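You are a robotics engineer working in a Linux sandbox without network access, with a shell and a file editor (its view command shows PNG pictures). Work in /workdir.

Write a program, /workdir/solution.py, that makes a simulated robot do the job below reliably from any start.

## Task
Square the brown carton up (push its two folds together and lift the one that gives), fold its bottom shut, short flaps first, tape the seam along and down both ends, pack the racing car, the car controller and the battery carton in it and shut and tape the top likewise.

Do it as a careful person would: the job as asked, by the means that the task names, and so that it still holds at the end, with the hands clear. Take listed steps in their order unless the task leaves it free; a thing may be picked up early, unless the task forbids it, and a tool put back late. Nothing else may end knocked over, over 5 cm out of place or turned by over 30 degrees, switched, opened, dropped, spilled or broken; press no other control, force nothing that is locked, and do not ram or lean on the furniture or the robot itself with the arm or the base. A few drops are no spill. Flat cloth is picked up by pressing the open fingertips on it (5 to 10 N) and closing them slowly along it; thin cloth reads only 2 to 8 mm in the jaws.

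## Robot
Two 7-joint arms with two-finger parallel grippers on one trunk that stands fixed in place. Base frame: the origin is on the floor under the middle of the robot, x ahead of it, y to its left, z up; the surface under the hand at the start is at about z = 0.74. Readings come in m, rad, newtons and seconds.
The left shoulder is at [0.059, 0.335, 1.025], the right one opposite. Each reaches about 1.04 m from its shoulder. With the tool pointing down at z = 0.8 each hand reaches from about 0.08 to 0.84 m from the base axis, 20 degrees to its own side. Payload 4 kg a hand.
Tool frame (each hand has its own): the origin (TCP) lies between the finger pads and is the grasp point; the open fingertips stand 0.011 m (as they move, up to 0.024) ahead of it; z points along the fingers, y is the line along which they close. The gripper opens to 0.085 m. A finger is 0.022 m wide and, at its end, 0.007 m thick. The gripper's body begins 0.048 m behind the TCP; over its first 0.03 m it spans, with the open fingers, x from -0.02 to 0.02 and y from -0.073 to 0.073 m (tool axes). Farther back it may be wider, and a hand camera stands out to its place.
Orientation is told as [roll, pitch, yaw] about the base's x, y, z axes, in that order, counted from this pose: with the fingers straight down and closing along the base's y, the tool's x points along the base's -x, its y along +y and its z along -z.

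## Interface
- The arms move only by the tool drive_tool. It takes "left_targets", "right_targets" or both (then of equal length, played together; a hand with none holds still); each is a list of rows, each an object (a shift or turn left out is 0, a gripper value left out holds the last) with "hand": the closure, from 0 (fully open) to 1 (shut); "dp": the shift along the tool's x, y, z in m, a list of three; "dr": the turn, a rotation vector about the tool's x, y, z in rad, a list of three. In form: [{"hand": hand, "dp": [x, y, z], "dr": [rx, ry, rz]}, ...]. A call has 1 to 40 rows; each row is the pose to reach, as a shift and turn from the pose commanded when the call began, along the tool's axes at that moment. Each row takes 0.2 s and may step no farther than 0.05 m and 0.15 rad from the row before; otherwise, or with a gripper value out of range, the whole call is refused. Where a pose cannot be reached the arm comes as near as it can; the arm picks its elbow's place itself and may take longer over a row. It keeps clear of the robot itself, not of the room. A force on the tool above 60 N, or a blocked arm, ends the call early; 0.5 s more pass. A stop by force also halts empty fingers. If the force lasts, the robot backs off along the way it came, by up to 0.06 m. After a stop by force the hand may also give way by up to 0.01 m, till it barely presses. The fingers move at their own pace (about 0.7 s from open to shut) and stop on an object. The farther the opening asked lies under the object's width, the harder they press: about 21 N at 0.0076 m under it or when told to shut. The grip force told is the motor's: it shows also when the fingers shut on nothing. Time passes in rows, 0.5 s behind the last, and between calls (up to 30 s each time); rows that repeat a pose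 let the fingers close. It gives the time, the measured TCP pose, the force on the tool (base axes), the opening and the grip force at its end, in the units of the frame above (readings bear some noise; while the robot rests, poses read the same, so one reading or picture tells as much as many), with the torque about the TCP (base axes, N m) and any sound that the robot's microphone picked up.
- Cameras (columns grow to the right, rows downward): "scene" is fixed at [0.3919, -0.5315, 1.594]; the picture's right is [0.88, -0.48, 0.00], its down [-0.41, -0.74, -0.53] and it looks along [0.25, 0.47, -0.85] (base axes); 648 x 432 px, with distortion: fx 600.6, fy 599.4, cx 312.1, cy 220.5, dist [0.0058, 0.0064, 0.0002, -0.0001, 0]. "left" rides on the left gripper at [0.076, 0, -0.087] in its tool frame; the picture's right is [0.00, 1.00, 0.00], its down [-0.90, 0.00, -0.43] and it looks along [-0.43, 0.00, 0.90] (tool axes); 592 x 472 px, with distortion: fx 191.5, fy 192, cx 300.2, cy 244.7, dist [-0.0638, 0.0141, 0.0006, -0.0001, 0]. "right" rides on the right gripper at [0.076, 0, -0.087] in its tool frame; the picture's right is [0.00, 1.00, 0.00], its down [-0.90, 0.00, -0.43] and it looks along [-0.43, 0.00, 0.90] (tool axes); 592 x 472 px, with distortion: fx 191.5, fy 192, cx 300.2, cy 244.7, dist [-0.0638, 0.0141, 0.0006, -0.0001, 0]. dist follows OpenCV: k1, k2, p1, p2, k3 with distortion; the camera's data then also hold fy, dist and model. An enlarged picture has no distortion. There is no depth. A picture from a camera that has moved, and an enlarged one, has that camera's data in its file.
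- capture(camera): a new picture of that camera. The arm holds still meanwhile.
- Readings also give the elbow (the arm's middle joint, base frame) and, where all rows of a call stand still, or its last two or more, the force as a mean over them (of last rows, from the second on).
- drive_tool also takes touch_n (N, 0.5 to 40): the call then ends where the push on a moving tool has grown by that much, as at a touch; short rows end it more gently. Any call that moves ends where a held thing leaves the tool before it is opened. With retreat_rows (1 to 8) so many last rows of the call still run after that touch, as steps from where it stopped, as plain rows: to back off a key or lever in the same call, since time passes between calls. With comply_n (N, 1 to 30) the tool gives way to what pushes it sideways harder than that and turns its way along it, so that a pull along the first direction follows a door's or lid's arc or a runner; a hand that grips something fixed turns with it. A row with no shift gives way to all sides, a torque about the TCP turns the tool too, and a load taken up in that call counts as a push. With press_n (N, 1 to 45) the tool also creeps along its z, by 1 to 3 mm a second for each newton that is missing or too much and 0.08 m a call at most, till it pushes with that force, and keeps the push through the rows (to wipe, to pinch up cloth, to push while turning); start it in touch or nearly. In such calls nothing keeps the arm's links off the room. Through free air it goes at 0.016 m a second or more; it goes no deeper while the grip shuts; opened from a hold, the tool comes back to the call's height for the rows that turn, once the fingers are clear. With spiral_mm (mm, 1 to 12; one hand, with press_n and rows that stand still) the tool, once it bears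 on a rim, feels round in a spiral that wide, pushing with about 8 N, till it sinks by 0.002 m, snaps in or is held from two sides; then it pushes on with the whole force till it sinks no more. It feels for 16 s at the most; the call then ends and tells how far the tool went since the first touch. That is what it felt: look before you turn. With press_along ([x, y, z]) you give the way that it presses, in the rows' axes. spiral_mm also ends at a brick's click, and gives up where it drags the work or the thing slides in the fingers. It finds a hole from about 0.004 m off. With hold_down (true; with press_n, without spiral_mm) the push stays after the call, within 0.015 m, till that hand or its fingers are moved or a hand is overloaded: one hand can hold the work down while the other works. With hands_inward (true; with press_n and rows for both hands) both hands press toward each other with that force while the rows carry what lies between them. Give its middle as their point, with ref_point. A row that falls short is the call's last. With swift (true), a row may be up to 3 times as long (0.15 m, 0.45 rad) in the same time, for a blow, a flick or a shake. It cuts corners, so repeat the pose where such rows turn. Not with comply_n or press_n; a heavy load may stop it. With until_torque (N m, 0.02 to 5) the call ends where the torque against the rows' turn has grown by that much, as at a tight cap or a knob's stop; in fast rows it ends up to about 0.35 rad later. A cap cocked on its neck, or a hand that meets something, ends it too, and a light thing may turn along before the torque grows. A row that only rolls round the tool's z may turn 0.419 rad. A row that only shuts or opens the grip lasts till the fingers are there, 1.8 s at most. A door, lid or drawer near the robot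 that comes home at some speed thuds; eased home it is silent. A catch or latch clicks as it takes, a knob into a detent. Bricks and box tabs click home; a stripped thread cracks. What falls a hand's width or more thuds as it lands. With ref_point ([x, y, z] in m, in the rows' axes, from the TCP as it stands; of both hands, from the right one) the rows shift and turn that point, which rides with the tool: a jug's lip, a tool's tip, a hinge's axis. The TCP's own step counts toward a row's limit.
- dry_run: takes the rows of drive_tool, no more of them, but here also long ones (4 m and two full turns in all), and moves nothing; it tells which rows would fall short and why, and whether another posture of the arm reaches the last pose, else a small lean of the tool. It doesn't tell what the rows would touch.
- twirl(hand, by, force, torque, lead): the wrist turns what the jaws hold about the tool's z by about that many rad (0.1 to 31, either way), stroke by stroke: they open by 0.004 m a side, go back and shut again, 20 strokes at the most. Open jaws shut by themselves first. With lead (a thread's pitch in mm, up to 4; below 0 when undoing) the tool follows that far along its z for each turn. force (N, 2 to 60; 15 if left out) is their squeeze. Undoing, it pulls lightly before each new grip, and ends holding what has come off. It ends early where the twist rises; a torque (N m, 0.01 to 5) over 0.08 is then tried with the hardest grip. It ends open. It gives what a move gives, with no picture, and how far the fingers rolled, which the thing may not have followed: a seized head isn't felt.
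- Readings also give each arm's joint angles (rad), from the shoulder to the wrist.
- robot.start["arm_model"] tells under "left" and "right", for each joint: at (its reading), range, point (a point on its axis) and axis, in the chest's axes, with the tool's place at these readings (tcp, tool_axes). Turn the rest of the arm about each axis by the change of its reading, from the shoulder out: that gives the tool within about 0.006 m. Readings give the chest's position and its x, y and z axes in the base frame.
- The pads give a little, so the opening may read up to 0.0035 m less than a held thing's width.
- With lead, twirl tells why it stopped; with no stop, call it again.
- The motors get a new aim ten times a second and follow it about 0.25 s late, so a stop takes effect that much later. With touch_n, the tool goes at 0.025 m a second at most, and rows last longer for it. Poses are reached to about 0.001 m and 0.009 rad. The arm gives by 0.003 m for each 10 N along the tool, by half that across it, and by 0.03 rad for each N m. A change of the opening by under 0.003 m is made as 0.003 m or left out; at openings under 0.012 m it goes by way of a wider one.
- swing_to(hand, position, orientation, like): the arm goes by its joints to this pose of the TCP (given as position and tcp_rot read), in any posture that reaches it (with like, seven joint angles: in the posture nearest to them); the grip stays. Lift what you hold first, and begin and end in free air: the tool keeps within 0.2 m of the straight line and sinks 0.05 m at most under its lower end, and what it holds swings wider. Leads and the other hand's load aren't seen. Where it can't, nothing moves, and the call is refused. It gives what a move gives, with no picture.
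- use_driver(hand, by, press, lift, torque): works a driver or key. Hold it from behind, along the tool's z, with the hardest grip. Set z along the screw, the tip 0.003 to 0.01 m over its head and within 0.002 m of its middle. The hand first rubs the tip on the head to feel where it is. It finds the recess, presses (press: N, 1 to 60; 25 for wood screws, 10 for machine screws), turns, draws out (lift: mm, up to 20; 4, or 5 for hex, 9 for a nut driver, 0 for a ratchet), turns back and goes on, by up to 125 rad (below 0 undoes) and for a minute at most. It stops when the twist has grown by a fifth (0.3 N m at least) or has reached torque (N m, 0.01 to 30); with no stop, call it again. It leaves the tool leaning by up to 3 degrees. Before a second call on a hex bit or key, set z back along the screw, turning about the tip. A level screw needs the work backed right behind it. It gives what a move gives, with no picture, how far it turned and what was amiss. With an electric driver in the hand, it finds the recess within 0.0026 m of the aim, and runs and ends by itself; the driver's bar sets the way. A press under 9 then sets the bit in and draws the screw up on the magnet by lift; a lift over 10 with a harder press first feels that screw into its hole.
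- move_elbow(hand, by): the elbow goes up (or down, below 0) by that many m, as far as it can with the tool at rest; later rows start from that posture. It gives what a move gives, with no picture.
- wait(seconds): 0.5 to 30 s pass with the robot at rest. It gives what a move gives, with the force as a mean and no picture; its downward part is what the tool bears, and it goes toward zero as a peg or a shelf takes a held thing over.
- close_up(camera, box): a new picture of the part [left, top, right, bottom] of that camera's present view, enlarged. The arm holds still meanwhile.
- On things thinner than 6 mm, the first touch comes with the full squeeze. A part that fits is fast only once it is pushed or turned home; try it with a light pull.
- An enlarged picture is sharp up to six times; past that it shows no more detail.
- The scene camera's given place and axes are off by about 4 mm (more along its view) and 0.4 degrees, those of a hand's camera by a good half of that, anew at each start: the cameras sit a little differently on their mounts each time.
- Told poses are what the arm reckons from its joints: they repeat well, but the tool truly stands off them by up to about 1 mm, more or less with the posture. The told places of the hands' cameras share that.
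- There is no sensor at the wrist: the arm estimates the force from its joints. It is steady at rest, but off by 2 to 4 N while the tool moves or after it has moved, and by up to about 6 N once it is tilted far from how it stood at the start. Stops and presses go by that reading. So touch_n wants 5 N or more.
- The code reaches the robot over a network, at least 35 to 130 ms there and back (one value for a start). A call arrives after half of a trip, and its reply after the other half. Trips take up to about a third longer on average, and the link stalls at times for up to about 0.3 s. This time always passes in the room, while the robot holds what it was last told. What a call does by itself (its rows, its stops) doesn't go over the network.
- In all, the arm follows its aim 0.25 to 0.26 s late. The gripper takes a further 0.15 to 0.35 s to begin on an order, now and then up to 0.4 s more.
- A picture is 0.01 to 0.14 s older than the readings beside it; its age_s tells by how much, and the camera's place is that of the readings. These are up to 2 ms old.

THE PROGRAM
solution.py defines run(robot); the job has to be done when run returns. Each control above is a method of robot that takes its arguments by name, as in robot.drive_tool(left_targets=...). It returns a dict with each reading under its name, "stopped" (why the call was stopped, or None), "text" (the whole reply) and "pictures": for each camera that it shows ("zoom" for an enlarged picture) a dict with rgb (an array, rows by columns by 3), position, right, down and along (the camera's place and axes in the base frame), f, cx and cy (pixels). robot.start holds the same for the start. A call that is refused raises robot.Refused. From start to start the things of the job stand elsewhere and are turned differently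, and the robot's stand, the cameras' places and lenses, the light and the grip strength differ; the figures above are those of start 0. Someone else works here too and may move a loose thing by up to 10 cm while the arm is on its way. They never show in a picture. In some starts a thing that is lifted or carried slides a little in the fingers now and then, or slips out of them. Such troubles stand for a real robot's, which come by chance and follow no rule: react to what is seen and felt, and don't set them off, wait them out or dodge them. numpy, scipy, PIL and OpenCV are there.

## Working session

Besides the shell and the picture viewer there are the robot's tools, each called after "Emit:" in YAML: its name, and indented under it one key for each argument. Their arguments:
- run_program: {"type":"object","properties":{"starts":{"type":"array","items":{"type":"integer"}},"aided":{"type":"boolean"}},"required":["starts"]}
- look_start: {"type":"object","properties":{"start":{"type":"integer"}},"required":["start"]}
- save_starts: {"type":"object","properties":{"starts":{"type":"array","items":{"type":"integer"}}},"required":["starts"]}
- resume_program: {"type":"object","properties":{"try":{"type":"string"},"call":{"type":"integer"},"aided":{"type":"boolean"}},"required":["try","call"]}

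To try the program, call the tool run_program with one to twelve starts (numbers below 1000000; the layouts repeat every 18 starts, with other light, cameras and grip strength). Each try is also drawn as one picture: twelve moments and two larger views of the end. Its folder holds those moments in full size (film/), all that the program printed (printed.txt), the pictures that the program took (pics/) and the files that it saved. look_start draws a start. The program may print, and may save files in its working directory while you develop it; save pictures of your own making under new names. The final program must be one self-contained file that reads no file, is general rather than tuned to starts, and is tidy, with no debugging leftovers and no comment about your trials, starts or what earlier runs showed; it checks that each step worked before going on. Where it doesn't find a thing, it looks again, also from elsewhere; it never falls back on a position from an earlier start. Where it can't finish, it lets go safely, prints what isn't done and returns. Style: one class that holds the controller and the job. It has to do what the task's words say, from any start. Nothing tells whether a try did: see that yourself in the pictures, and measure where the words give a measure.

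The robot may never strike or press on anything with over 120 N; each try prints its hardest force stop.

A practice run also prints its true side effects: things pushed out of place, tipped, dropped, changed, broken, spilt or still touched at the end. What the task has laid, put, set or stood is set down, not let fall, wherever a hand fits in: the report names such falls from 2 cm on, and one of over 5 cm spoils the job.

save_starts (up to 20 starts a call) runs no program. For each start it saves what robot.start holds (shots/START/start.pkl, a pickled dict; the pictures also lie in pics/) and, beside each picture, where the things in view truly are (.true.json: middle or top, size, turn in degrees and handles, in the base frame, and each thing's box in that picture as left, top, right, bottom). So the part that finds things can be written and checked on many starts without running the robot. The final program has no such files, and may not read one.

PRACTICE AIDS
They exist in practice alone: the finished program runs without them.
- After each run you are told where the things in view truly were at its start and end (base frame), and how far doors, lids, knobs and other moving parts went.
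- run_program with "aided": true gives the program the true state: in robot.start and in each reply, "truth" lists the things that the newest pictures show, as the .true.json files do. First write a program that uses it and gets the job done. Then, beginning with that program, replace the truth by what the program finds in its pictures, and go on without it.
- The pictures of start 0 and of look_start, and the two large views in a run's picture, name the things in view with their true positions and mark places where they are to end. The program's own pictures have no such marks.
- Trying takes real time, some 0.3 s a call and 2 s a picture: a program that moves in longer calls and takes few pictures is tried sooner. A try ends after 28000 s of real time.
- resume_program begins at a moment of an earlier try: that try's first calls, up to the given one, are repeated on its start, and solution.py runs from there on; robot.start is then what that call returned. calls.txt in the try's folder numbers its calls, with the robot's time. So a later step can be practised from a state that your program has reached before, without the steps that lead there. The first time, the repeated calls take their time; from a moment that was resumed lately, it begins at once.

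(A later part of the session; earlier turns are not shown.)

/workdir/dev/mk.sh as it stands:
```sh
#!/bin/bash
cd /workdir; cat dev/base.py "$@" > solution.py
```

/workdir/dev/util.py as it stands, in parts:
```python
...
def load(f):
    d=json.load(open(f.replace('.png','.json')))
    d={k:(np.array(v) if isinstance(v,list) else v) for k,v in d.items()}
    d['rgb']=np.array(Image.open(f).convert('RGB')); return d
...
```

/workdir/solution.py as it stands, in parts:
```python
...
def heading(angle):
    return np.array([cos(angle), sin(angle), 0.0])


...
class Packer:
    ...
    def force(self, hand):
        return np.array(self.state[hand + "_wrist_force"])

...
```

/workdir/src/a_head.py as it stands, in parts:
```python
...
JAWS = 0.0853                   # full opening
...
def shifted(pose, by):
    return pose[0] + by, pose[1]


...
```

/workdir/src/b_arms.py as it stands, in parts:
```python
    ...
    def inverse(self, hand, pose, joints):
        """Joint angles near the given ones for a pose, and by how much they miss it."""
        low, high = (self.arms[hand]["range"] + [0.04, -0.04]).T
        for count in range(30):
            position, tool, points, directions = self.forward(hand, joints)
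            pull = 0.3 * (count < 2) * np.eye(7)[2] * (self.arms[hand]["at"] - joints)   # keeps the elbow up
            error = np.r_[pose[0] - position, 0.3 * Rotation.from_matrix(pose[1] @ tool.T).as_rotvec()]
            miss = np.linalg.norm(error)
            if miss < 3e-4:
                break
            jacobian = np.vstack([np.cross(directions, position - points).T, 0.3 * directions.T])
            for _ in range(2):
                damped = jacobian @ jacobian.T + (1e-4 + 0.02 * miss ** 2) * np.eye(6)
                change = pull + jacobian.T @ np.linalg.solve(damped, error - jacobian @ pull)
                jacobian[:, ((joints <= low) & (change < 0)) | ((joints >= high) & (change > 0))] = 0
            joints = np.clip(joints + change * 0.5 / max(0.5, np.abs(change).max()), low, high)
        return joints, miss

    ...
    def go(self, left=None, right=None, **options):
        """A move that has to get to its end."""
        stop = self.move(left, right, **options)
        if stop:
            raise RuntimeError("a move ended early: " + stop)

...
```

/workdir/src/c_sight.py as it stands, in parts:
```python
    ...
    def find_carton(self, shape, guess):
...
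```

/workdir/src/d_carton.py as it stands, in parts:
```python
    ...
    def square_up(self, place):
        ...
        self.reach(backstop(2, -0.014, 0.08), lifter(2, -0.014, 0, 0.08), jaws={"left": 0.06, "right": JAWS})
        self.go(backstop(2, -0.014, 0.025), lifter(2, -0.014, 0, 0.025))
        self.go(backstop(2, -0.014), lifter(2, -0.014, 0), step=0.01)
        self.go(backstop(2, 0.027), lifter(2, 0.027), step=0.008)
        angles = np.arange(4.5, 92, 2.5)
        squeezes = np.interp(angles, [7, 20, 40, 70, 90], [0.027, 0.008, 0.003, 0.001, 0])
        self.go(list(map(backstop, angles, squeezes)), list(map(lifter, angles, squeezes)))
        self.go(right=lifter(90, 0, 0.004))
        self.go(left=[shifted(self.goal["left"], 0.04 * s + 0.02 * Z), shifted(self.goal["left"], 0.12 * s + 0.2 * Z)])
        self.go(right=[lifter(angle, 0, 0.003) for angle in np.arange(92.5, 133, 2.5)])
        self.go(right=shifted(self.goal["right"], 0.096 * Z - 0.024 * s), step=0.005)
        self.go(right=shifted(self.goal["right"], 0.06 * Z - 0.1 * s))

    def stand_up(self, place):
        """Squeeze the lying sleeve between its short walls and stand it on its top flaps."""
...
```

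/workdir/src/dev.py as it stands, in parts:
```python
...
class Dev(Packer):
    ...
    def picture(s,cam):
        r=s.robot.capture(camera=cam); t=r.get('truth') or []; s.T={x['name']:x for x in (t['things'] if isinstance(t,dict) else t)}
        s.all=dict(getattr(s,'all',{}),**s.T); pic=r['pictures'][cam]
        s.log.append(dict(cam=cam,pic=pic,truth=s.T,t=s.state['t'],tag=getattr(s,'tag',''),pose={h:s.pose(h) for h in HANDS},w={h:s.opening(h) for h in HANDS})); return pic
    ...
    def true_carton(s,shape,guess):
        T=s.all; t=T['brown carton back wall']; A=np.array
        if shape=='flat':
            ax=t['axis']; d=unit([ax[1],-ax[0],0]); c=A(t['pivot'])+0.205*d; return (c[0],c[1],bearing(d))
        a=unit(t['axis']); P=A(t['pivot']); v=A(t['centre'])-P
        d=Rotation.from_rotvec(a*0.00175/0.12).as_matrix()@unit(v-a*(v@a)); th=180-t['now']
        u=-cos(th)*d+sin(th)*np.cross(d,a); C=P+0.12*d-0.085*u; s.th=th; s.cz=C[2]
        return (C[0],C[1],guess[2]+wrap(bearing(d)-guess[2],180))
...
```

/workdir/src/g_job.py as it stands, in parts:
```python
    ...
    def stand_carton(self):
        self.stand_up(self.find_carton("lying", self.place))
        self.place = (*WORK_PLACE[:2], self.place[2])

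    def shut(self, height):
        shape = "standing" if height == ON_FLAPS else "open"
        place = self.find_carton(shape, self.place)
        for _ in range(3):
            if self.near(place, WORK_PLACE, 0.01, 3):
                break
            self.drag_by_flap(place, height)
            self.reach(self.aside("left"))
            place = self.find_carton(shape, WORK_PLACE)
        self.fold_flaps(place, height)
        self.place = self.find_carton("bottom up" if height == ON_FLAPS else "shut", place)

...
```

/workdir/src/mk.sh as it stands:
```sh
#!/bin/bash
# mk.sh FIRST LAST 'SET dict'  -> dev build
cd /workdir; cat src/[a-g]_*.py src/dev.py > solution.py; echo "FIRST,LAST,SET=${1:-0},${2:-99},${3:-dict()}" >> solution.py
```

Emit:
run_program:
  starts: [13,8]
  aided: true

```text
start 13: the program ran to its end; ended at 19 s after 13 calls; force stops 0; side effects: none; picture: runs/043_start13/film.png
truly, at the start (base frame, m): brown carton middle [0.652, -0.14, 0.742], turned -82.0 degrees; racing car middle [0.596, 0.073, 0.758], turned 126.0 degrees; brown carton inside top [0.608, -0.146, 0.828], turned -82.0 degrees; car controller middle [0.718, 0.102, 0.756], turned 115.0 degrees; battery carton middle [0.861, 0.111, 0.766], turned 143.0 degrees; brown carton back bottom flap middle [0.584, -0.321, 0.752], turned to 0.0 degrees (shut 90.0, open 0.0); brown carton front bottom flap middle [0.559, -0.153, 0.742], turned to 0.0 degrees (shut 90.0, open 0.0); brown carton left bottom flap middle [0.558, -0.118, 0.749], turned to 0.0 degrees (shut 90.0, open 0.0); brown carton right bottom flap middle [0.593, -0.356, 0.745], turned to -0.0 degrees (shut 90.0, open 0.0); brown carton back wall middle [0.677, -0.308, 0.752],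 turned to 178.0 degrees (shut 90.0, open 0.0); brown carton left wall middle [0.647, -0.105, 0.749], turned to 2.0 degrees (shut 90.0, open 0.0); brown carton right wall middle [0.682, -0.343, 0.745], turned to 2.0 degrees (shut 90.0, open 0.0); spoiler middle [0.665, 0.255, 0.771], turned -90.0 degrees; lamp bar middle [0.62, 0.328, 0.76], turned -90.0 degrees; brown carton back top flap middle [0.77, -0.294, 0.752], turned to 0.0 degrees (shut 90.0, open 0.0); brown carton left top flap middle [0.736, -0.092, 0.749], turned to 0.0 degrees (shut 90.0, open 0.0)
truly, at the end (base frame, m): brown carton middle [0.652, -0.14, 0.742], turned -82.0 degrees; racing car middle [0.584, 0.106, 0.758], turned 156.0 degrees; brown carton inside top [0.608, -0.146, 0.828], turned -82.0 degrees; car controller middle [0.718, 0.102, 0.756], turned 115.0 degrees; battery carton middle [0.861, 0.111, 0.766], turned 143.0 degrees; spoiler middle [0.665, 0.255, 0.771], turned -90.0 degrees; lamp bar middle [0.62, 0.328, 0.76], turned -90.0 degrees; brown carton left bottom flap middle [0.558, -0.118, 0.749], turned to 0.0 degrees (shut 90.0, open 0.0); brown carton left wall middle [0.647, -0.105, 0.749], turned to 2.0 degrees (shut 90.0, open 0.0); brown carton front bottom flap middle [0.559, -0.153, 0.742], turned to 0.0 degrees (shut 90.0, open 0.0); bumper middle [0.62, 0.392, 0.762], turned -90.0 degrees; brown carton left top flap middle [0.736, -0.092, 0.749], turned to 0.0 degrees (shut 90.0, open 0.0); aerial tube middle [0.7, 0.385, 0.818], turned -90.0 degrees; brown carton back bottom flap middle [0.584, -0.321, 0.752], turned to 0.0 degrees (shut 90.0, open 0.0); truck body middle [0.793, 0.335, 0.784], turned -90.0 degrees; brown carton front top flap middle [0.745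, -0.126, 0.742], turned to 0.0 degrees (shut 90.0, open 0.0)
truly, parts that move: brown carton back bottom flap turns from 90 (shut) to 0 (open) degrees: 0 at the start, 0 to 0 on the way, 0 at the end; brown carton front bottom flap turns from 90 (shut) to 0 (open) degrees: 0 at the start, 0 to 0 on the way, 0 at the end; brown carton left bottom flap turns from 90 (shut) to 0 (open) degrees: 0 at the start, 0 to 0 on the way, 0 at the end; brown carton right bottom flap turns from 90 (shut) to 0 (open) degrees: -0 at the start, -0 to -0 on the way, -0 at the end; brown carton back wall turns from 90 (shut) to 0 (open) degrees: 178 at the start, 178 to 178 on the way, 178 at the end; brown carton left wall turns from 90 (shut) to 0 (open) degrees: 2 at the start, 2 to 2 on the way, 2 at the end; brown carton right wall turns from 90 (shut) to 0 (open) degrees: 2 at the start, 2 to 2 on the way, 2 at the end; brown carton back top flap turns from 90 (shut) to 0 (open) degrees: 0 at the start, 0 to 0 on the way, 0 at the end
step 0 t0.0
   took t16 L [-0.2 -0.4  0.6] R [-0.3 -0.5  0.6] w 54.5 0.0 
  STOP t18.6 stopped in row 4 (left hand): the held thing 
FAIL a move ended early: stopped in row 4 (left hand): the held thing left the tool; the commanded pose is now the measured one [('park', 685)] [ 0.8  0.8  0.6  1.5 -0.5  1.1 -1.8] [-0.4  0.7 -1.1  1.   0.6  1.7  2.7]

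start 8: the program ran to its end; ended at 218 s after 114 calls; force stops 0; side effects: none; picture: runs/043_start8/film.png
truly, at the start (base frame, m): racing car middle [0.407, 0.065, 0.758], turned 96.0 degrees; brown carton inside top [0.599, -0.01, 0.828], turned -119.0 degrees; car controller middle [0.515, 0.179, 0.756], turned -117.0 degrees; battery carton middle [0.787, 0.203, 0.766], turned -27.0 degrees; spoiler middle [0.615, 0.355, 0.771], turned -90.0 degrees; brown carton back bottom flap middle [0.474, -0.135, 0.752], turned to 0.0 degrees (shut 90.0, open 0.0); brown carton right bottom flap middle [0.461, -0.168, 0.745], turned to -0.0 degrees (shut 90.0, open 0.0); brown carton back wall middle [0.557, -0.18, 0.752], turned to 178.0 degrees (shut 90.0, open 0.0); lamp bar middle [0.57, 0.428, 0.76], turned -90.0 degrees; brown carton right wall middle [0.54, -0.211, 0.745], turned to 2.0 degrees (shut 90.0, open 0.0); brown carton left bottom flap middle [0.576, 0.043, 0.749], turned to 0.0 degrees (shut 90.0, open 0.0); aerial tube middle [0.65, 0.485, 0.818], turned -90.0 degrees; brown carton front bottom flap middle [0.556, 0.014, 0.742], turned to 0.0 degrees (shut 90.0, open 0.0); bumper middle [0.57, 0.492, 0.762], turned -90.0 degrees; brown carton back top flap middle [0.639, -0.225, 0.752], turned to 0.0 degrees (shut 90.0, open 0.0); brown carton right top flap middle [0.619, -0.254, 0.745], turned to -0.0 degrees (shut 90.0, open 0.0)
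truly, at the end (base frame, m): brown carton middle [0.479, 0.03, 0.742], turned -92.0 degrees; racing car middle [0.375, 0.31, 0.758], turned 0.0 degrees; brown carton inside top [0.434, 0.032, 0.828], turned -92.0 degrees; car controller middle [0.375, 0.4, 0.756], turned -180.0 degrees; battery carton middle [0.375, 0.49, 0.766], turned -180.0 degrees; brown carton back wall middle [0.473, -0.129, 0.805], turned to 159.4 degrees (shut 90.0, open 0.0); brown carton back bottom flap middle [0.38, -0.125, 0.805], turned to 0.0 degrees (shut 90.0, open 0.0); brown carton back top flap middle [0.567, -0.132, 0.805], turned to -0.1 degrees (shut 90.0, open 0.0); brown carton left wall middle [0.48, 0.071, 0.775], turned to 20.6 degrees (shut 90.0, open 0.0); brown carton right wall middle [0.472, -0.17, 0.772], turned to 20.6 degrees (shut 90.0, open 0.0); brown carton left bottom flap middle [0.39, 0.074, 0.775], turned to 0.0 degrees (shut 90.0, open 0.0); brown carton left top flap middle [0.57, 0.068, 0.775], turned to 0.0 degrees (shut 90.0, open 0.0); brown carton right bottom flap middle [0.382, -0.167, 0.772], turned to -0.0 degrees (shut 90.0, open 0.0); brown carton right top flap middle [0.562, -0.173, 0.772], turned to 0.0 degrees (shut 90.0, open 0.0); brown carton front bottom flap middle [0.385, 0.034, 0.742], turned to 0.1 degrees (shut 90.0, open 0.0); brown carton front top flap middle [0.573, 0.027, 0.742], turned to 0.1 degrees (shut 90.0, open 0.0)
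truly, parts that move: brown carton back bottom flap turns from 90 (shut) to 0 (open) degrees: 0 at the start, 0 to 0 on the way, 0 at the end; brown carton right bottom flap turns from 90 (shut) to 0 (open) degrees: -0 at the start, -0 to -0 on the way, -0 at the end; brown carton back wall turns from 90 (shut) to 0 (open) degrees: 178 at the start, 88.5 to 178 on the way, 159.4 at the end; brown carton right wall turns from 90 (shut) to 0 (open) degrees: 2 at the start, 2 to 91.5 on the way, 20.6 at the end; brown carton left bottom flap turns from 90 (shut) to 0 (open) degrees: 0 at the start, 0 to 0 on the way, 0 at the end; brown carton front bottom flap turns from 90 (shut) to 0 (open) degrees: 0 at the start, 0 to 0.1 on the way, 0.1 at the end; brown carton back top flap turns from 90 (shut) to 0 (open) degrees: 0 at the start, -0.1 to 0 on the way, -0.1 at the end; brown carton right top flap turns from 90 (shut) to 0 (open) degrees: -0 at the start, -0 to 0.1 on the way, 0 at the end
step 0 t0.0
   took t16 L [-0.5 -0.1  1.7] R [ 1.  -0.6 -0.5] w 54.4 0.0 
   set t24 L [-1.   0.1 -1.4] R [2.7 0.5 0. ] w 54.4 0.0 
   took t37 L [ 0.7  0.1 -0.8] R [ 2.  -0.8  1.1] w 38.1 0.0 
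   set t44 L [ 0.7  0.7 -1. ] R [ 2.3 -2.2  1.4] w 38.1 0.0 
   took t58 L [1.1 0.5 0.3] R [-0.6 -0.5  0.3] w 31.8 0.0 
   set t67 L [-1.7  1.3 -0.7] R [ 1.3 -0.4  1.9] w 31.8 0.0 
step 1 t74.4
flat t80 0.5972 -0.1060 61.4  
flat t96 0.4711 -0.1991 88.3  
  STOP t113.0 stopped in row 3 (left hand): the held thing 
step 2 t125.0
lying t126 0.4749 -0.0983 88.3 wall 27 z 0.7827 
step 3 t145.8
standing t150 0.4750 -0.0495 88.3 wall 21 z 0.7735 
standing t169 0.4750 -0.0495 88.3 wall 21 z 0.7735 
standing t187 0.4750 -0.0495 88.3 wall 21 z 0.7735 
standing t205 0.4750 -0.0495 88.3 wall 21 z 0.7735 
  STOP t218.2 right hand out of reach, approached as far as the arm can: row 5 (row 5: joint 6 at its end (1 is at the shoulder); short by 0.02 m and 0.122 rad)
FAIL a move ended early: right hand out of reach, approached as far as the arm can: row 5 (row 5: joint 6 at its end (1 is at the shoulder); short by 0.02 m and 0.122 rad) [('shut', 738), ('fold_flaps', 534)] [ 0.3  0.8 -0.9  1.4  0.8  1.2 -1.3] [ 0.1  0.9 -0.5  0.5 -0.   2.  -0.8]
```

View /workdir/runs/043_start8/film.png

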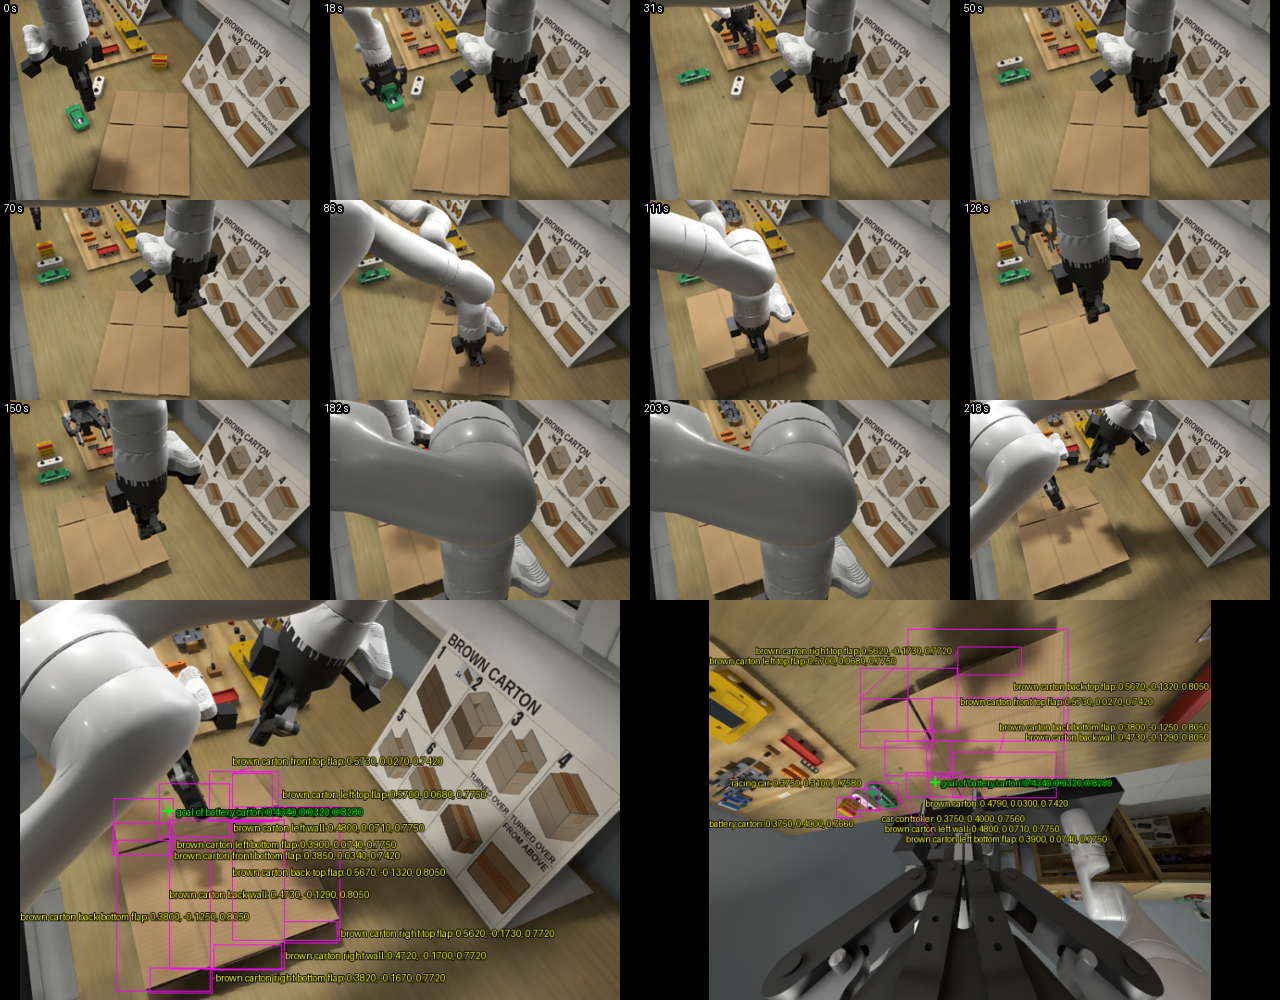

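```bash
cd /workdir; cat > dev/mv.py <<'E'
import sys,pickle,glob,numpy as np
np.set_printoptions(precision=1,suppress=True,linewidth=200)
d=glob.glob('/workdir/runs/%s*'%sys.argv[1])[0]; M=pickle.load(open(d+'/moves.pkl','rb')); t0,t1=float(sys.argv[2]),float(sys.argv[3]); what=sys.argv[4] if len(sys.argv)>4 else 'F'
for m in M:
    if t0<=m['t']<=t1:
        o='%.1f %s:%s'%(m['t'],*(m['where'][0] if m['where'] else ('',''))); 
        for h in ('left','right'):
            if 'F' in what: o+=' %s%s w%.0f'%(h[0].upper(),m['F'][h],m['w'][h]*1e3)
            if 'p' in what: o+=' p'+np.array2string(m['pose'][h][0]*1e3,precision=0)
            if 'e' in what: o+=' e'+np.array2string((m['pose'][h][0]-m['rows'][-1][h][0])*1e3,precision=0)
            if 'q' in what: o+=' q'+np.array2string(m['q'][h],precision=2)
        print(o,(m['stop'] or '')[:50],' '.join(l[7:] for l in m['text'].split('\n') if l.startswith('heard')))
E
python3 dev/mv.py 043_start8 96 126 Fp; grep -n "def square_up" solution.py; cat dev/e6.py | head -60
```

```text
96.3 find_carton:351 L[-0.7  1.   0.3] w0 p[445. -96. 922.] R[ 0.6 -0.6  0.5] w0 p[ 424. -200. 1074.]  
98.8 square_up:415 L[-0.1  0.2 -0.7] w60 p[478.  31. 840.] R[2.  0.3 1.5] w85 p[ 465. -378.  841.]  
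99.8 square_up:416 L[-1.1  0.6 -1. ] w60 p[478.  30. 784.] R[ 1.6 -1.   3.5] w85 p[ 465. -377.  786.]  
101.2 square_up:417 L[0.  0.9 1. ] w60 p[478.  31. 759.] R[ 2.4 -1.7  2. ] w85 p[ 466. -378.  761.]  
103.1 square_up:418 L[-5.  38.6 10.5] w61 p[480.  16. 760.] R[  0.1 -42.1   1.6] w86 p[ 469. -362.  763.]  
110.7 square_up:421 L[0.9 2.3 1.5] w60 p[479.  28. 762.] R[ 0.5 -3.3  2.3] w85 p[ 471. -200.  920.]  
111.5 square_up:422 L[1.3 1.9 1.3] w60 p[479.  28. 762.] R[-0.8 -2.7 15.3] w86 p[ 472. -199.  919.]  
113.0 square_up:423 L[0.7 0.7 0.7] w60 p[478.  69. 785.] R[ 0.  -2.2 -0.4] w85 p[ 471. -199.  915.] stopped in row 3 (left hand): the held thing left  
114.8 square_up:423 L[1.7 1.6 0.4] w60 p[482. 147. 963.] R[ 1.3 -0.2  0.9] w85 p[ 471. -199.  911.]  
119.0 square_up:424 L[1.7 1.7 0.7] w60 p[482. 147. 963.] R[-0.2 -0.6 -0.5] w85 p[475. -96. 872.]  
123.6 square_up:425 L[1.8 1.7 0.5] w60 p[482. 147. 963.] R[0.3 0.8 0.3] w85 p[ 474. -121.  968.]  
125.0 square_up:426 L[1.8 1.9 0.6] w60 p[482. 147. 963.] R[1.  0.4 0.6] w85 p[ 471. -221. 1028.]  
394:    def square_up(self, place):
def run(robot):
    s=Base(robot)
    c,a=flat_pose(s.truth()); d=dirn(a); n=np.cross(d,Z); c=c+0.74*Z
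    H=c-0.035*d+0.0035*Z
    def FR(th): return H+0.17*(-cosd(th)*d+sind(th)*Z)
    def left(th,pre,lift=0,g=0.06):
        t=np.interp(th,[20,70],[0,30])
        R=axes(-sind(t)*d-cosd(t)*Z,d); h=0.001+0.022*sind(t)
        E=c+(0.205-pre+0.0035*sind(th))*d+(h+lift)*Z-(h-0.001)*cosd(th)/sind(th)*d
        return E+0.011*R[:,0]-tip_len(g)*R[:,2],R
    g=0.0853
    def right(th,pre,press,lift=0):
        t=np.interp(th,[2,30,60,90,150,175],[12,12,15,15,8,0])
        R=axes(sind(t)*d-cosd(t)*Z,n); y=cosd(t)*d+sind(t)*Z
        K=FR(th)-0.0035*(sind(th)*d+cosd(th)*Z)
        ez=max(FR(th)[2]+0.0035-g*sind(t)-press,0.743)
        E=K+(ez-K[2])*Z+(K[2]-ez)*min(math.tan(math.radians(t)),cosd(th)/sind(th))*d+pre*d
        return E+g/2*y-tip_len(g)*R[:,2]+lift*Z,R
    s.go2((A(0.45,0.15,0.92),rpy(0,0,2.3)),(A(0.48,-0.36,0.88),rpy(0,0,-1.5)))
    s.go2(left(2,-0.012,0.08),right(2,-0.012,0,0.08),{'left':closure(0.06),'right':0})
    s.go2(left(2,-0.012,0.01),right(2,-0.012,0,0.01)); s.go2(left(2,-0.012),right(2,-0.012,0)); brief(s,'down')
    s.go2(left(2,0.027),right(2,0.027,-0.005),step=0.008); brief(s,'squeeze')
    pre=lambda th: np.interp(th,[2,7,20,40,70,90],[0.027,0.027,0.008,0.003,0.001,0.0])
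    def sweep(t0,t1,both=True,press=-0.005,p=None):
        ths=np.linspace(t0,t1,int(abs(t1-t0)/2.5)+1)[1:]
        P={'right':[right(t,pre(t) if p is None else p,press) for t in ths]}
        if both: P['left']=[left(t,pre(t) if p is None else 0) for t in ths]
        s.play(P); brief(s,'th%d'%t1)
    for t0,t1 in ((2,20),(20,60),(60,75),(75,90)): sweep(t0,t1)
    robot.capture(camera='scene')
    for t0 in (90,80,70,60,50,40): sweep(t0,t0-10,p=0)
    sweep(30,70,p=0); sweep(70,90)
    s.go('right',*right(90,0,0.004)); brief(s,'press')
    s.go('left',s.cmd['left'][0]+0.04*d+0.02*Z); s.go('left',s.cmd['left'][0]+0.15*d+0.2*Z); brief(s,'away')
    for t0,t1 in ((90,110),(110,130),(130,150)): sweep(t0,t1,False,0.003)
    robot.capture(camera='scene')
    for k in range(6):
        s.go('right',s.cmd['right'][0]+0.016*Z-0.004*d,step=0.004); brief(s,'lift')
    s.go('right',s.cmd['right'][0]-0.1*d+0.06*Z); brief(s,'free'); s.carton()
    robot.capture(camera='scene')
```

```bash
cd /workdir; tail -n 32 runs/018_start13/printed.txt | cut -c1-220; python3 - <<'E'
import pickle
M=pickle.load(open('/workdir/runs/043_start8/moves.pkl','rb'))
print([m['text'] for m in M if abs(m['t']-113)<0.1][0][:900])
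E
python3 dev/mv.py 043_start8 0 220 q | cut -c1-150 | awk 'NR%4==0'
```

```text
down t19.8 wall 2.0 l e[-0.  1.  0.] F[ 2.7 -0.5  0.6] r e[ 0. -1. -0.] F[-0.9  1.6  0. ]
squeeze t21.9 wall 2.6 l e[ 5. 27.  0.] F[ 2.7 34.4  7.5] r e[  0. -24.  -0.] F[ -4.5 -36.5   0.1]
NOTE t25.0 ['stopped in row 7 (left hand): the held thing left the tool; the commanded pose is now the measured one']
th20 t25.7 wall 19.6 l e[ 2.  9. -0.] F[ 3.6 13.1  2.1] r e[ 1. -6.  1.] F[ -1.1 -10.4   1.7]
th60 t29.5 wall 63.599999999999994 l e[ 1.  1. -0.] F[ 2.4  2.9 -1.2] r e[ 1. -0.  1.] F[ 0.3 -2.   4.1]
th75 t31.3 wall 79.0 l e[-0. -2. -0.] F[ 2.  -0.8 -0.5] r e[1. 0. 1.] F[-0.5 -1.5  1.9]
th90 t33.1 wall 92.4 l e[ 1. -1. -1.] F[ 0.8 -1.2  0.2] r e[0. 1. 0.] F[-0.3 -0.9  2.4]
th80 t34.6 wall 82.5 l e[-0. -1. -0.] F[1.5 0.  0.1] r e[-0.  1.  1.] F[-0.2  0.8 -0.2]
th70 t36.0 wall 73.4 l e[-0. -0. -0.] F[ 0.9  1.1 -0.3] r e[-0.  1.  0.] F[-0.3 -1.6  2. ]
th60 t37.3 wall 63.3 l e[-0. -1. -0.] F[ 0.6  0.5 -2.4] r e[0. 0. 0.] F[ 0.3 -1.2  3.8]
th50 t38.7 wall 52.9 l e[ 0. -1. -0.] F[ 0.7  3.3 -0.9] r e[ 1. -0.  1.] F[-1.1 -2.8  2.9]
th40 t40.1 wall 42.5 l e[-0. -0. -0.] F[ 1.9  3.1 -1.6] r e[ 0. -0.  1.] F[-0.7 -3.   3.2]
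th30 t41.5 wall 31.8 l e[-0. -1.  0.] F[ 1.3  3.1 -1. ] r e[-0. -0.  0.] F[ 0.3 -1.6  2.5]
th70 t45.3 wall 73.5 l e[-0. -1. -0.] F[ 0.4 -2.3 -1.2] r e[1. 1. 0.] F[-0.5 -0.8  2.8]
th90 t47.5 wall 92.3 l e[-0. -1. -1.] F[-0.3 -2.8 -1.8] r e[-0.  1.  1.] F[-0.1  0.1  0.5]
press t48.3 wall 92.7 l e[-0. -1. -1.] F[ 0.2 -3.1 -2.1] r e[1. 1. 8.] F[-3.2  0.8 13.2]
away t51.5 wall 90.1 l e[-0. -1. -1.] F[ 0.5 -0.3 -0.7] r e[1. 1. 4.] F[-2.5  0.1  8.1]
th110 t53.7 wall 110.0 l e[-1. -0. -1.] F[ 0.7 -0.2 -1. ] r e[1. 2. 3.] F[-0.1  0.8  5.2]
th130 t55.9 wall 130.7 l e[-1. -0. -1.] F[ 0.7 -0.3 -0.6] r e[1. 2. 2.] F[-0.3  0.4  3.2]
NOTE t58.4 ['stopped in row 8 (right hand): the force on the tool passed its limit at 66 N (the readings are from after the stop); the commande']
th150 t58.4 wall 135.0 l e[-1. -1. -1.] F[ 0.8 -0.4 -0.6] r e[0. 0. 0.] F[-0.2 -1.1  6.2]
lift t60.1 wall 128.6 l e[-0. -0. -1.] F[ 0.8 -0.4 -0.7] r e[-1. -1. -0.] F[-0.3  1.3  0.2]
lift t61.7 wall 123.2 l e[-0. -0. -1.] F[ 0.8 -0.3 -0.8] r e[-0. -1. -0.] F[0.4 0.4 0.2]
lift t63.3 wall 116.5 l e[-0. -0. -1.] F[ 0.9 -0.4 -0.7] r e[-1. -1.  0.] F[ 0.9  1.6 -0.3]
lift t64.9 wall 99.0 l e[-0. -0. -1.] F[ 0.8 -0.3 -0.7] r e[-1. -0.  0.] F[ 0.1 -0.5  0.6]
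lift t66.4 wall 82.3 l e[-0. -0. -1.] F[ 0.9 -0.3 -0.7] r e[-1. -0. -1.] F[-0.2  0.4 -1.7]
lift t68.0 wall 81.9 l e[-0. -0. -1.] F[ 0.9 -0.3 -0.6] r e[-0. -0. -0.] F[-1.1 -0.2  0.1]
free t69.3 wall 81.9 l e[-0. -1. -1.] F[ 1.3 -0.3 -0.8] r e[-1. -0.  0.] F[1.2 0.1 0.2]
 t69.3 babo=0 bato=0 bawa=98 lebo=0 leto=1 lewa=82 ribo=-0 rito=-0 riwa=82 [0.47, -0.059, 0.828] -97.0 [0.515, -0.064, 0.742]
t: 113.0
left_position: [0.4784, 0.0689, 0.785]
left_tcp_rot: [0.002, -0.524, -1.599]
left_wrist_force: [0.7, 0.7, 0.7]
left_moment: [0.25, 0.18, -0.1]
left_grip_width: 0.0599
left_grip_force: 0.2
left_joint angles: [-0.185, 0.887, -0.661, 1.883, -0.04, 0.367, -1.747]
left_elbow: [0.377, 0.3959, 1.2941]
right_position: [0.4709, -0.1991, 0.9146]
right_tcp_rot: [-0.272, 0.002, 3.112]
right_wrist_force: [0.0, -2.2, -0.4]
right_moment: [0.3, 0.1, -0.02]
right_grip_width: 0.0851
right_grip_force: 0.0
right_joint angles: [0.042, 0.412, -0.096, 1.845, -0.304, 0.864, 0.035]
right_elbow: [0.2278, -0.3278, 1.4112]
left joints allow a turn about the tool's z of: [5.934, -2.269]
chest position: [0.0, 0.0001, 1.0247]
chest axes: [[1.0, 0.0, 0.0], [0.0, 1.0, 0.0], [0.0, 0.0, 1.0]]
stopped in row 3 (left hand): the held thing left the tool; the commanded pose is now the measured one
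13.2 take:652 q[ 0.75  0.61  0.14  1.86 -0.13  0.68 -2.21] q[-0.24  0.63 -0.65  0.96  0.36  1.64  2.86]  
21.0 park:685 q[-0.13  0.31 -0.24  2.19  0.12  0.65 -0.19] q[-0.24  0.63 -0.65  0.96  0.36  1.64  2.86]  
26.1 park:687 q[-0.14  0.27 -0.24  2.15  0.1   0.73 -0.16] q[-0.24  0.63 -0.65  0.96  0.36  1.64  2.86]  
35.4 take:653 q[-0.02  0.85 -0.55  1.72  0.62  0.76  1.2 ] q[-0.24  0.63 -0.65  0.96  0.36  1.64  2.86]  
42.2 set_down:659 q[-0.83  0.72 -0.86  2.23  0.98  0.64  2.37] q[-0.24  0.63 -0.65  0.96  0.36  1.64  2.86]  
49.6 find_good:332 q[-0.08  1.08 -0.82  0.64  0.83  1.09  2.33] q[-0.24  0.63 -0.65  0.96  0.36  1.64  2.86]  
58.1 take:654 q[ 0.01  1.22 -0.49  0.72  0.45  1.1   0.14] q[-0.24  0.63 -0.65  0.96  0.36  1.64  2.86]  
67.1 set_down:660 q[-1.09  1.02 -1.12  1.98  1.04  1.14  2.57] q[-0.24  0.63 -0.65  0.96  0.36  1.64  2.86]  
80.1 find_carton:351 q[-0.39  0.21 -0.85  1.69  0.16  1.32  0.03] q[ 0.43  0.57  0.01  0.99 -0.    1.58 -0.43]  
92.9 slide_flat:391 q[ 0.84  0.77 -0.06  1.59  0.2   0.59 -2.6 ] q[ 0.04  0.64 -0.02  1.86  0.02  0.64 -0.06]  
99.8 square_up:416 q[ 0.56  0.79 -0.11  1.59  0.12  0.76 -2.25] q[-0.31  0.66 -0.06  1.94 -0.29  0.61  0.48]  
111.5 square_up:422 q[-0.07  0.94 -0.62  1.84 -0.04  0.31 -1.8 ] q[ 0.05  0.41 -0.09  1.84 -0.29  0.87  0.02]  
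123.6 square_up:425 q[-0.49  0.55 -0.82  1.75 -0.15  0.89 -1.68] q[ 0.33  0.39 -0.04  1.64 -0.17  1.04 -0.32]  
132.0 stand_up:442 q[-1.    2.02 -1.31  2.06  0.45  0.17  0.07] q[-0.68  1.22 -0.03  1.93 -1.24  1.54  1.58]  
141.9 stand_up:447 q[-0.48  1.38 -1.1   1.76 -0.48  0.4  -1.05] q[-0.41  1.02  0.2   1.64 -1.08  1.64 -0.35]  
153.3 drag_by_flap:460 q[ 0.52  0.53 -0.59  1.2   0.29  1.49 -2.61] q[-0.41  0.29 -0.08  1.49  0.02  1.36  0.33]  
163.1 drag_by_flap:464 q[ 0.45  0.78 -0.82  1.05  0.54  1.5  -1.43] q[-0.41  0.29 -0.08  1.49  0.02  1.36  0.33]  
173.0 drag_by_flap:460 q[ 0.51  0.54 -0.63  1.19  0.31  1.51 -2.63] q[-0.41  0.29 -0.07  1.49  0.02  1.36  0.34]  
182.2 drag_by_flap:464 q[ 0.43  0.8  -0.88  1.05  0.58  1.52 -1.46] q[-0.41  0.29 -0.07  1.49  0.02  1.36  0.34]  
191.4 drag_by_flap:460 q[ 0.48  0.55 -0.69  1.19  0.34  1.51 -2.65] q[-0.4   0.29 -0.05  1.5   0.02  1.36  0.35]  
199.9 drag_by_flap:464 q[ 0.41  0.81 -0.92  1.06  0.62  1.52 -1.48] q[-0.4   0.29 -0.05  1.5   0.02  1.36  0.34]  
207.3 fold_flaps:528 q[ 0.01  0.53 -1.11  1.41  0.64  1.4  -1.09] q[-0.08  0.3  -0.14  1.49 -0.31  1.34 -0.68]  
216.1 fold_flaps:533 q[ 0.31  0.78 -0.94  1.42  0.83  1.22 -1.34] q[ 0.07  0.29 -0.15  1.48 -0.3   1.3  -0.84]  
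```

```bash
cd /workdir; python3 - <<'E'
s=open('src/d_carton.py').read()
old='''        self.go(left=[shifted(self.goal["left"], 0.04 * s + 0.02 * Z), shifted(self.goal["left"], 0.12 * s + 0.2 * Z)])
'''
new='''        self.go(left=[shifted(self.goal["left"], 0.04 * s + 0.02 * Z), shifted(self.goal["left"], 0.12 * s + 0.2 * Z)],
                jaws={"left": JAWS})
'''
assert old in s
s=s.replace(old,new); open('src/d_carton.py','w').write(s)
s=open('src/b_arms.py').read()
s=s.replace('''pull = 0.3 * (count < 2) * np.eye(7)[2] * (self.arms[hand]["at"] - joints)''','''pull = -0.3 * (count < 2) * np.eye(7)[2] * joints''')
open('src/b_arms.py','w').write(s)
s=open('src/g_job.py').read()
s=s.replace('''        self.stand_up(self.find_carton("lying", self.place))''','''        place = self.find_carton("lying", self.place)
        assert self.th > 70
        self.stand_up(place)''')
s=s.replace('''        place = self.find_carton(shape, self.place)
        for _''','''        place = self.find_carton(shape, self.place)
        assert self.th > 70
        for _''')
open('src/g_job.py','w').write(s)
E
cat > src/set8.txt <<'E'
goods={'racing car':(0.375,0.31,0),'car controller':(0.375,0.40,180),'battery carton':(0.375,0.49,180)},gun_seen=(0.533,-0.475,-12),carton_seen=(0.47,-0.2,88)
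E
grep -n " 96.3 s" runs/043_start8/calls.txt; src/mk.sh 1 4 "dict($(cat src/set8.txt))"
```

```text
50:50 96.3 s drive_tool
```

Emit:
resume_program:
  try: "043_start8"
  call: 50
  aided: true

```text
start 8: the program crashed; ended at 127 s after 17 calls; force stops 0; side effects: none; picture: runs/044_start8/film.png
truly, at the start (base frame, m): racing car middle [0.407, 0.065, 0.758], turned 96.0 degrees; brown carton inside top [0.599, -0.01, 0.828], turned -119.0 degrees; car controller middle [0.515, 0.179, 0.756], turned -117.0 degrees; battery carton middle [0.787, 0.203, 0.766], turned -27.0 degrees; spoiler middle [0.615, 0.355, 0.771], turned -90.0 degrees; brown carton back bottom flap middle [0.474, -0.135, 0.752], turned to 0.0 degrees (shut 90.0, open 0.0); brown carton right bottom flap middle [0.461, -0.168, 0.745], turned to -0.0 degrees (shut 90.0, open 0.0); brown carton back wall middle [0.557, -0.18, 0.752], turned to 178.0 degrees (shut 90.0, open 0.0); lamp bar middle [0.57, 0.428, 0.76], turned -90.0 degrees; brown carton right wall middle [0.54, -0.211, 0.745], turned to 2.0 degrees (shut 90.0, open 0.0); brown carton left bottom flap middle [0.576, 0.043, 0.749], turned to 0.0 degrees (shut 90.0, open 0.0); aerial tube middle [0.65, 0.485, 0.818], turned -90.0 degrees; brown carton front bottom flap middle [0.556, 0.014, 0.742], turned to 0.0 degrees (shut 90.0, open 0.0); bumper middle [0.57, 0.492, 0.762], turned -90.0 degrees; brown carton back top flap middle [0.639, -0.225, 0.752], turned to 0.0 degrees (shut 90.0, open 0.0); brown carton right top flap middle [0.619, -0.254, 0.745], turned to -0.0 degrees (shut 90.0, open 0.0)
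truly, at the end (base frame, m): brown carton middle [0.475, -0.09, 0.742], turned -92.0 degrees; racing car middle [0.375, 0.31, 0.758], turned 0.0 degrees; car controller middle [0.375, 0.4, 0.756], turned -180.0 degrees; battery carton middle [0.375, 0.49, 0.766], turned -180.0 degrees; brown carton left wall middle [0.478, 0.0, 0.823], turned to 68.0 degrees (shut 90.0, open 0.0); brown carton left bottom flap middle [0.388, 0.003, 0.823], turned to 0.0 degrees (shut 90.0, open 0.0); brown carton left top flap middle [0.568, -0.003, 0.823], turned to 0.0 degrees (shut 90.0, open 0.0); brown carton back wall middle [0.473, -0.153, 0.903], turned to 112.0 degrees (shut 90.0, open 0.0); brown carton back top flap middle [0.566, -0.157, 0.903], turned to -0.0 degrees (shut 90.0, open 0.0); brown carton back bottom flap middle [0.379, -0.15, 0.903], turned to 0.0 degrees (shut 90.0, open 0.0); brown carton right wall middle [0.47, -0.243, 0.822], turned to 68.0 degrees (shut 90.0, open 0.0); brown carton right top flap middle [0.559, -0.246, 0.822], turned to 0.1 degrees (shut 90.0, open 0.0); brown carton right bottom flap middle [0.38, -0.24, 0.822], turned to -0.0 degrees (shut 90.0, open 0.0); spoiler middle [0.615, 0.355, 0.771], turned -90.0 degrees; brown carton front bottom flap middle [0.381, -0.086, 0.742], turned to 0.3 degrees (shut 90.0, open 0.0); brown carton front top flap middle [0.569, -0.093, 0.742], turned to 0.2 degrees (shut 90.0, open 0.0)
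truly, parts that move: brown carton back bottom flap turns from 90 (shut) to 0 (open) degrees: 0 at the start, 0 to 0 on the way, 0 at the end; brown carton right bottom flap turns from 90 (shut) to 0 (open) degrees: -0 at the start, -0 to -0 on the way, -0 at the end; brown carton back wall turns from 90 (shut) to 0 (open) degrees: 178 at the start, 45.7 to 178 on the way, 112 at the end; brown carton right wall turns from 90 (shut) to 0 (open) degrees: 2 at the start, 2 to 134.3 on the way, 68 at the end; brown carton left bottom flap turns from 90 (shut) to 0 (open) degrees: 0 at the start, 0 to 0 on the way, 0 at the end; brown carton front bottom flap turns from 90 (shut) to 0 (open) degrees: 0 at the start, 0 to 0.3 on the way, 0.3 at the end; brown carton back top flap turns from 90 (shut) to 0 (open) degrees: 0 at the start, -0.1 to 0 on the way, -0 at the end; brown carton right top flap turns from 90 (shut) to 0 (open) degrees: -0 at the start, -0 to 0.1 on the way, 0.1 at the end
step 1 t96.3
flat t97 0.4711 -0.1991 88.3  
  STOP t109.7 stopped in row 25 (left hand): the held thing
step 2 t125.2
lying t127 0.4736 -0.1211 88.3 wall 68 z 0.8225 
Traceback (most recent call last):
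  File "solution.py", line 813, in run
    print('step',i,'t%.1f'%s.state['t']); f()
                                          ~^^
  File "solution.py", line 728, in stand_carton
    assert self.th > 70
           ^^^^^^^^^^^^
AssertionError
```

```bash
cd /workdir; python3 dev/mv.py 044_start8 110 127 Fp; tail -n 9 runs/044_start8/calls.txt; grep -h "wall" runs/01[4-7]_start13/printed.txt | cut -c1-60 | tail -n 45
```

```text
112.3 square_up:421 L[0.4 3.2 1.5] w60 p[478.  28. 762.] R[ 0.3 -2.9  0.4] w85 p[ 471. -199.  920.]  
113.1 square_up:422 L[0.8 2.6 1. ] w60 p[478.  28. 762.] R[-4.  -4.7 16.1] w86 p[ 472. -198.  919.]  
115.3 square_up:423 L[0.6 1.5 0.2] w85 p[482. 148. 962.] R[ 1.  -2.7  7.9] w86 p[ 473. -198.  915.]  
119.3 square_up:425 L[0.6 1.6 0.3] w85 p[482. 148. 962.] R[ 1.4 -0.1  3.7] w85 p[474. -96. 871.]  
123.9 square_up:426 L[0.7 1.8 0.3] w85 p[482. 148. 962.] R[-0.5 -0.5  0.3] w85 p[ 474. -120.  968.]  
125.2 square_up:427 L[ 0.3  1.  -0.5] w85 p[482. 148. 962.] R[ 1.2 -1.1  0.9] w85 p[ 470. -220. 1028.]  
126.9 find_carton:351 L[ 0.3  1.  -0.3] w85 p[482. 148. 963.] R[ 0.7 -1.9  0.9] w0 p[ 497. -284. 1093.]  
59 112.3 s drive_tool
60 113.1 s drive_tool
61 115.3 s drive_tool
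62 119.3 s drive_tool
63 123.9 s drive_tool
64 125.2 s drive_tool
65 126.9 s drive_tool
66 127.0 s capture
67 127.2 s capture
down t21.0 wall 2.0 l e[ 0. -0.  3.] F[-0.1  0.5  6. ] r e[ 
squeeze t23.1 wall 2.0 l e[ 3. 12.  1.] F[ 1.9 15.2  4.6] r 
th6 t24.6 wall 2.0 l e[ 2. 13. -3.] F[ 2.8 15.7 -3.5] r e[ -
th14 t26.0 wall 2.0 l e[0. 0. 0.] F[2.  1.5 0. ] r e[0. 0. 0
down t19.6 wall 2.0 l e[1. 0. 0.] F[ 3.  -0.4  0.8] r e[ 0. 
squeeze t21.5 wall 2.0 l e[ 3. 14.  0.] F[ 3.1 17.9  3.5] r 
th8 t22.5 wall 2.0 l e[ 3. 12.  0.] F[ 2.2 15.9  3.8] r e[  
th20 t23.9 wall 2.0 l e[ 2. 10.  0.] F[ 3.1 13.2  3. ] r e[ 
th45 t26.4 wall 2.1 l e[ 4. 17. -0.] F[ 3.8 20.4  3.9] r e[ 
th72 t29.1 wall 2.1 l e[0. 0. 0.] F[ 1.1  0.8 -0.1] r e[0. 0
away t33.0 wall 2.0 l e[ 1.  1. -1.] F[ 2.1 -0.6  0.6] r e[-
th90 t35.1 wall 2.0 l e[ 1.  1. -1.] F[ 2.3 -0.3  0.4] r e[-
th110 t37.3 wall 2.0 l e[ 1.  1. -1.] F[ 2.4 -0.2  0.4] r e[
th130 t39.5 wall 2.0 l e[ 1.  1. -1.] F[ 2.4 -0.3  0.4] r e[
back t43.2 wall 2.0 l e[ 1.  1. -1.] F[ 2.  -0.5  0.5] r e[-
free t45.1 wall 2.0 l e[ 1.  1. -1.] F[ 1.8 -1.   0.3] r e[ 
down t19.6 wall 2.0 l e[1. 0. 0.] F[ 3.  -0.4  0.4] r e[ 0. 
squeeze t21.9 wall 2.5 l e[ 5. 27.  0.] F[ 2.1 34.1  7.3] r 
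th8 t22.9 wall 8.9 l e[ 5. 26.  0.] F[ 1.4 33.   7.9] r e[  
th20 t24.2 wall 20.5 l e[ 3. 10. -0.] F[ 3.8 12.   2.7] r e[
th45 t27.8 wall 45.2 l e[ 1.  4. -0.] F[1.9 6.8 0.8] r e[ 1.
th72 t30.4 wall 69.8 l e[2. 5. 1.] F[0.1 9.3 1.5] r e[ 0. -5
away t33.4 wall 41.5 l e[-0. -1. -0.] F[ 2.  -0.2 -0.1] r e[
th90 t35.4 wall 41.1 l e[-0. -1.  0.] F[ 1.9 -0.3  0.1] r e[
th110 t37.6 wall 69.8 l e[-1. -1.  0.] F[ 1.8 -0.6  0.1] r e
th130 t39.9 wall 87.9 l e[-0. -0.  0.] F[ 2.2 -0.9 -0.5] r e
back t43.6 wall 22.19999999999999 l e[-0. -1.  0.] F[ 1.8 -1
free t45.0 wall 22.2 l e[-0. -1.  0.] F[ 1.6 -1.4 -0.1] r e[
```

```bash
cd /workdir; cat > src/x1.py <<'E'
def run(robot):
    s=Dev(robot); sd=heading(88.3)
    def m(tag):
        s.picture('scene'); s.true_carton('lying',(0,0,88)); print(tag,s.state['t'],'%.1f'%s.th,s.force('right'))
    m('held')
    s.state=robot.wait(seconds=12); m('waited')
    s.go(right=shifted(s.goal['right'],0.096*Z-0.024*sd),step=0.005)
    s.go(right=shifted(s.goal['right'],0.06*Z-0.1*sd)); m('free')
    for k in range(3):
        s.state=robot.wait(seconds=8); m('later')
E
cat src/[a-g]_*.py src/dev.py src/x1.py > solution.py
```

```text
(no output)
```

Emit:
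resume_program:
  try: "044_start8"
  call: 62
  aided: true

```text
start 8: the program ran to its end; ended at 165 s after 12 calls; force stops 0; side effects: none; picture: runs/045_start8/film.png
truly, at the start (base frame, m): racing car middle [0.407, 0.065, 0.758], turned 96.0 degrees; brown carton inside top [0.599, -0.01, 0.828], turned -119.0 degrees; car controller middle [0.515, 0.179, 0.756], turned -117.0 degrees; battery carton middle [0.787, 0.203, 0.766], turned -27.0 degrees; spoiler middle [0.615, 0.355, 0.771], turned -90.0 degrees; brown carton back bottom flap middle [0.474, -0.135, 0.752], turned to 0.0 degrees (shut 90.0, open 0.0); brown carton right bottom flap middle [0.461, -0.168, 0.745], turned to -0.0 degrees (shut 90.0, open 0.0); brown carton back wall middle [0.557, -0.18, 0.752], turned to 178.0 degrees (shut 90.0, open 0.0); lamp bar middle [0.57, 0.428, 0.76], turned -90.0 degrees; brown carton right wall middle [0.54, -0.211, 0.745], turned to 2.0 degrees (shut 90.0, open 0.0); brown carton left bottom flap middle [0.576, 0.043, 0.749], turned to 0.0 degrees (shut 90.0, open 0.0); aerial tube middle [0.65, 0.485, 0.818], turned -90.0 degrees; brown carton front bottom flap middle [0.556, 0.014, 0.742], turned to 0.0 degrees (shut 90.0, open 0.0); bumper middle [0.57, 0.492, 0.762], turned -90.0 degrees; brown carton back top flap middle [0.639, -0.225, 0.752], turned to 0.0 degrees (shut 90.0, open 0.0); brown carton right top flap middle [0.619, -0.254, 0.745], turned to -0.0 degrees (shut 90.0, open 0.0)
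truly, at the end (base frame, m): brown carton middle [0.473, -0.113, 0.742], turned -92.0 degrees; racing car middle [0.375, 0.31, 0.758], turned 0.0 degrees; brown carton inside top [0.429, -0.112, 0.828], turned -92.0 degrees; car controller middle [0.375, 0.4, 0.756], turned -180.0 degrees; battery carton middle [0.375, 0.49, 0.766], turned -180.0 degrees; brown carton back wall middle [0.473, -0.108, 0.915], turned to 88.3 degrees (shut 90.0, open 0.0); brown carton back top flap middle [0.567, -0.112, 0.915], turned to -0.0 degrees (shut 90.0, open 0.0); brown carton back bottom flap middle [0.38, -0.105, 0.915], turned to 0.0 degrees (shut 90.0, open 0.0); brown carton left wall middle [0.478, 0.011, 0.829], turned to 91.7 degrees (shut 90.0, open 0.0); brown carton right wall middle [0.469, -0.232, 0.829], turned to 91.7 degrees (shut 90.0, open 0.0); brown carton left bottom flap middle [0.388, 0.014, 0.829], turned to -0.0 degrees (shut 90.0, open 0.0); brown carton left top flap middle [0.568, 0.008, 0.829], turned to -0.0 degrees (shut 90.0, open 0.0); brown carton right top flap middle [0.559, -0.236, 0.829], turned to 0.1 degrees (shut 90.0, open 0.0); brown carton right bottom flap middle [0.379, -0.229, 0.829], turned to -0.0 degrees (shut 90.0, open 0.0); spoiler middle [0.615, 0.355, 0.771], turned -90.0 degrees; brown carton front top flap middle [0.567, -0.117, 0.742], turned to 0.2 degrees (shut 90.0, open 0.0)
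truly, parts that move: brown carton back bottom flap turns from 90 (shut) to 0 (open) degrees: 0 at the start, 0 to 0 on the way, 0 at the end; brown carton right bottom flap turns from 90 (shut) to 0 (open) degrees: -0 at the start, -0 to -0 on the way, -0 at the end; brown carton back wall turns from 90 (shut) to 0 (open) degrees: 178 at the start, 45.7 to 178 on the way, 88.3 at the end; brown carton right wall turns from 90 (shut) to 0 (open) degrees: 2 at the start, 2 to 134.3 on the way, 91.7 at the end; brown carton left bottom flap turns from 90 (shut) to 0 (open) degrees: 0 at the start, 0 to 0 on the way, -0 at the end; brown carton front bottom flap turns from 90 (shut) to 0 (open) degrees: 0 at the start, 0 to 0.3 on the way, 0.3 at the end; brown carton back top flap turns from 90 (shut) to 0 (open) degrees: 0 at the start, -0.1 to 0 on the way, -0 at the end; brown carton right top flap turns from 90 (shut) to 0 (open) degrees: -0 at the start, -0 to 0.1 on the way, 0.1 at the end
held 119.3 134.3 [ 1.4 -0.1  3.7]
waited 132.1 134.3 [ 1.  -0.5  3.2]
free 138.1 91.7 [ 1.7 -1.3  2.3]
later 146.8 91.7 [ 1.9 -0.6  3.5]
later 155.7 91.7 [ 1.9 -0.5  3.4]
later 164.4 91.7 [ 1.9 -0.6  3.3]
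```

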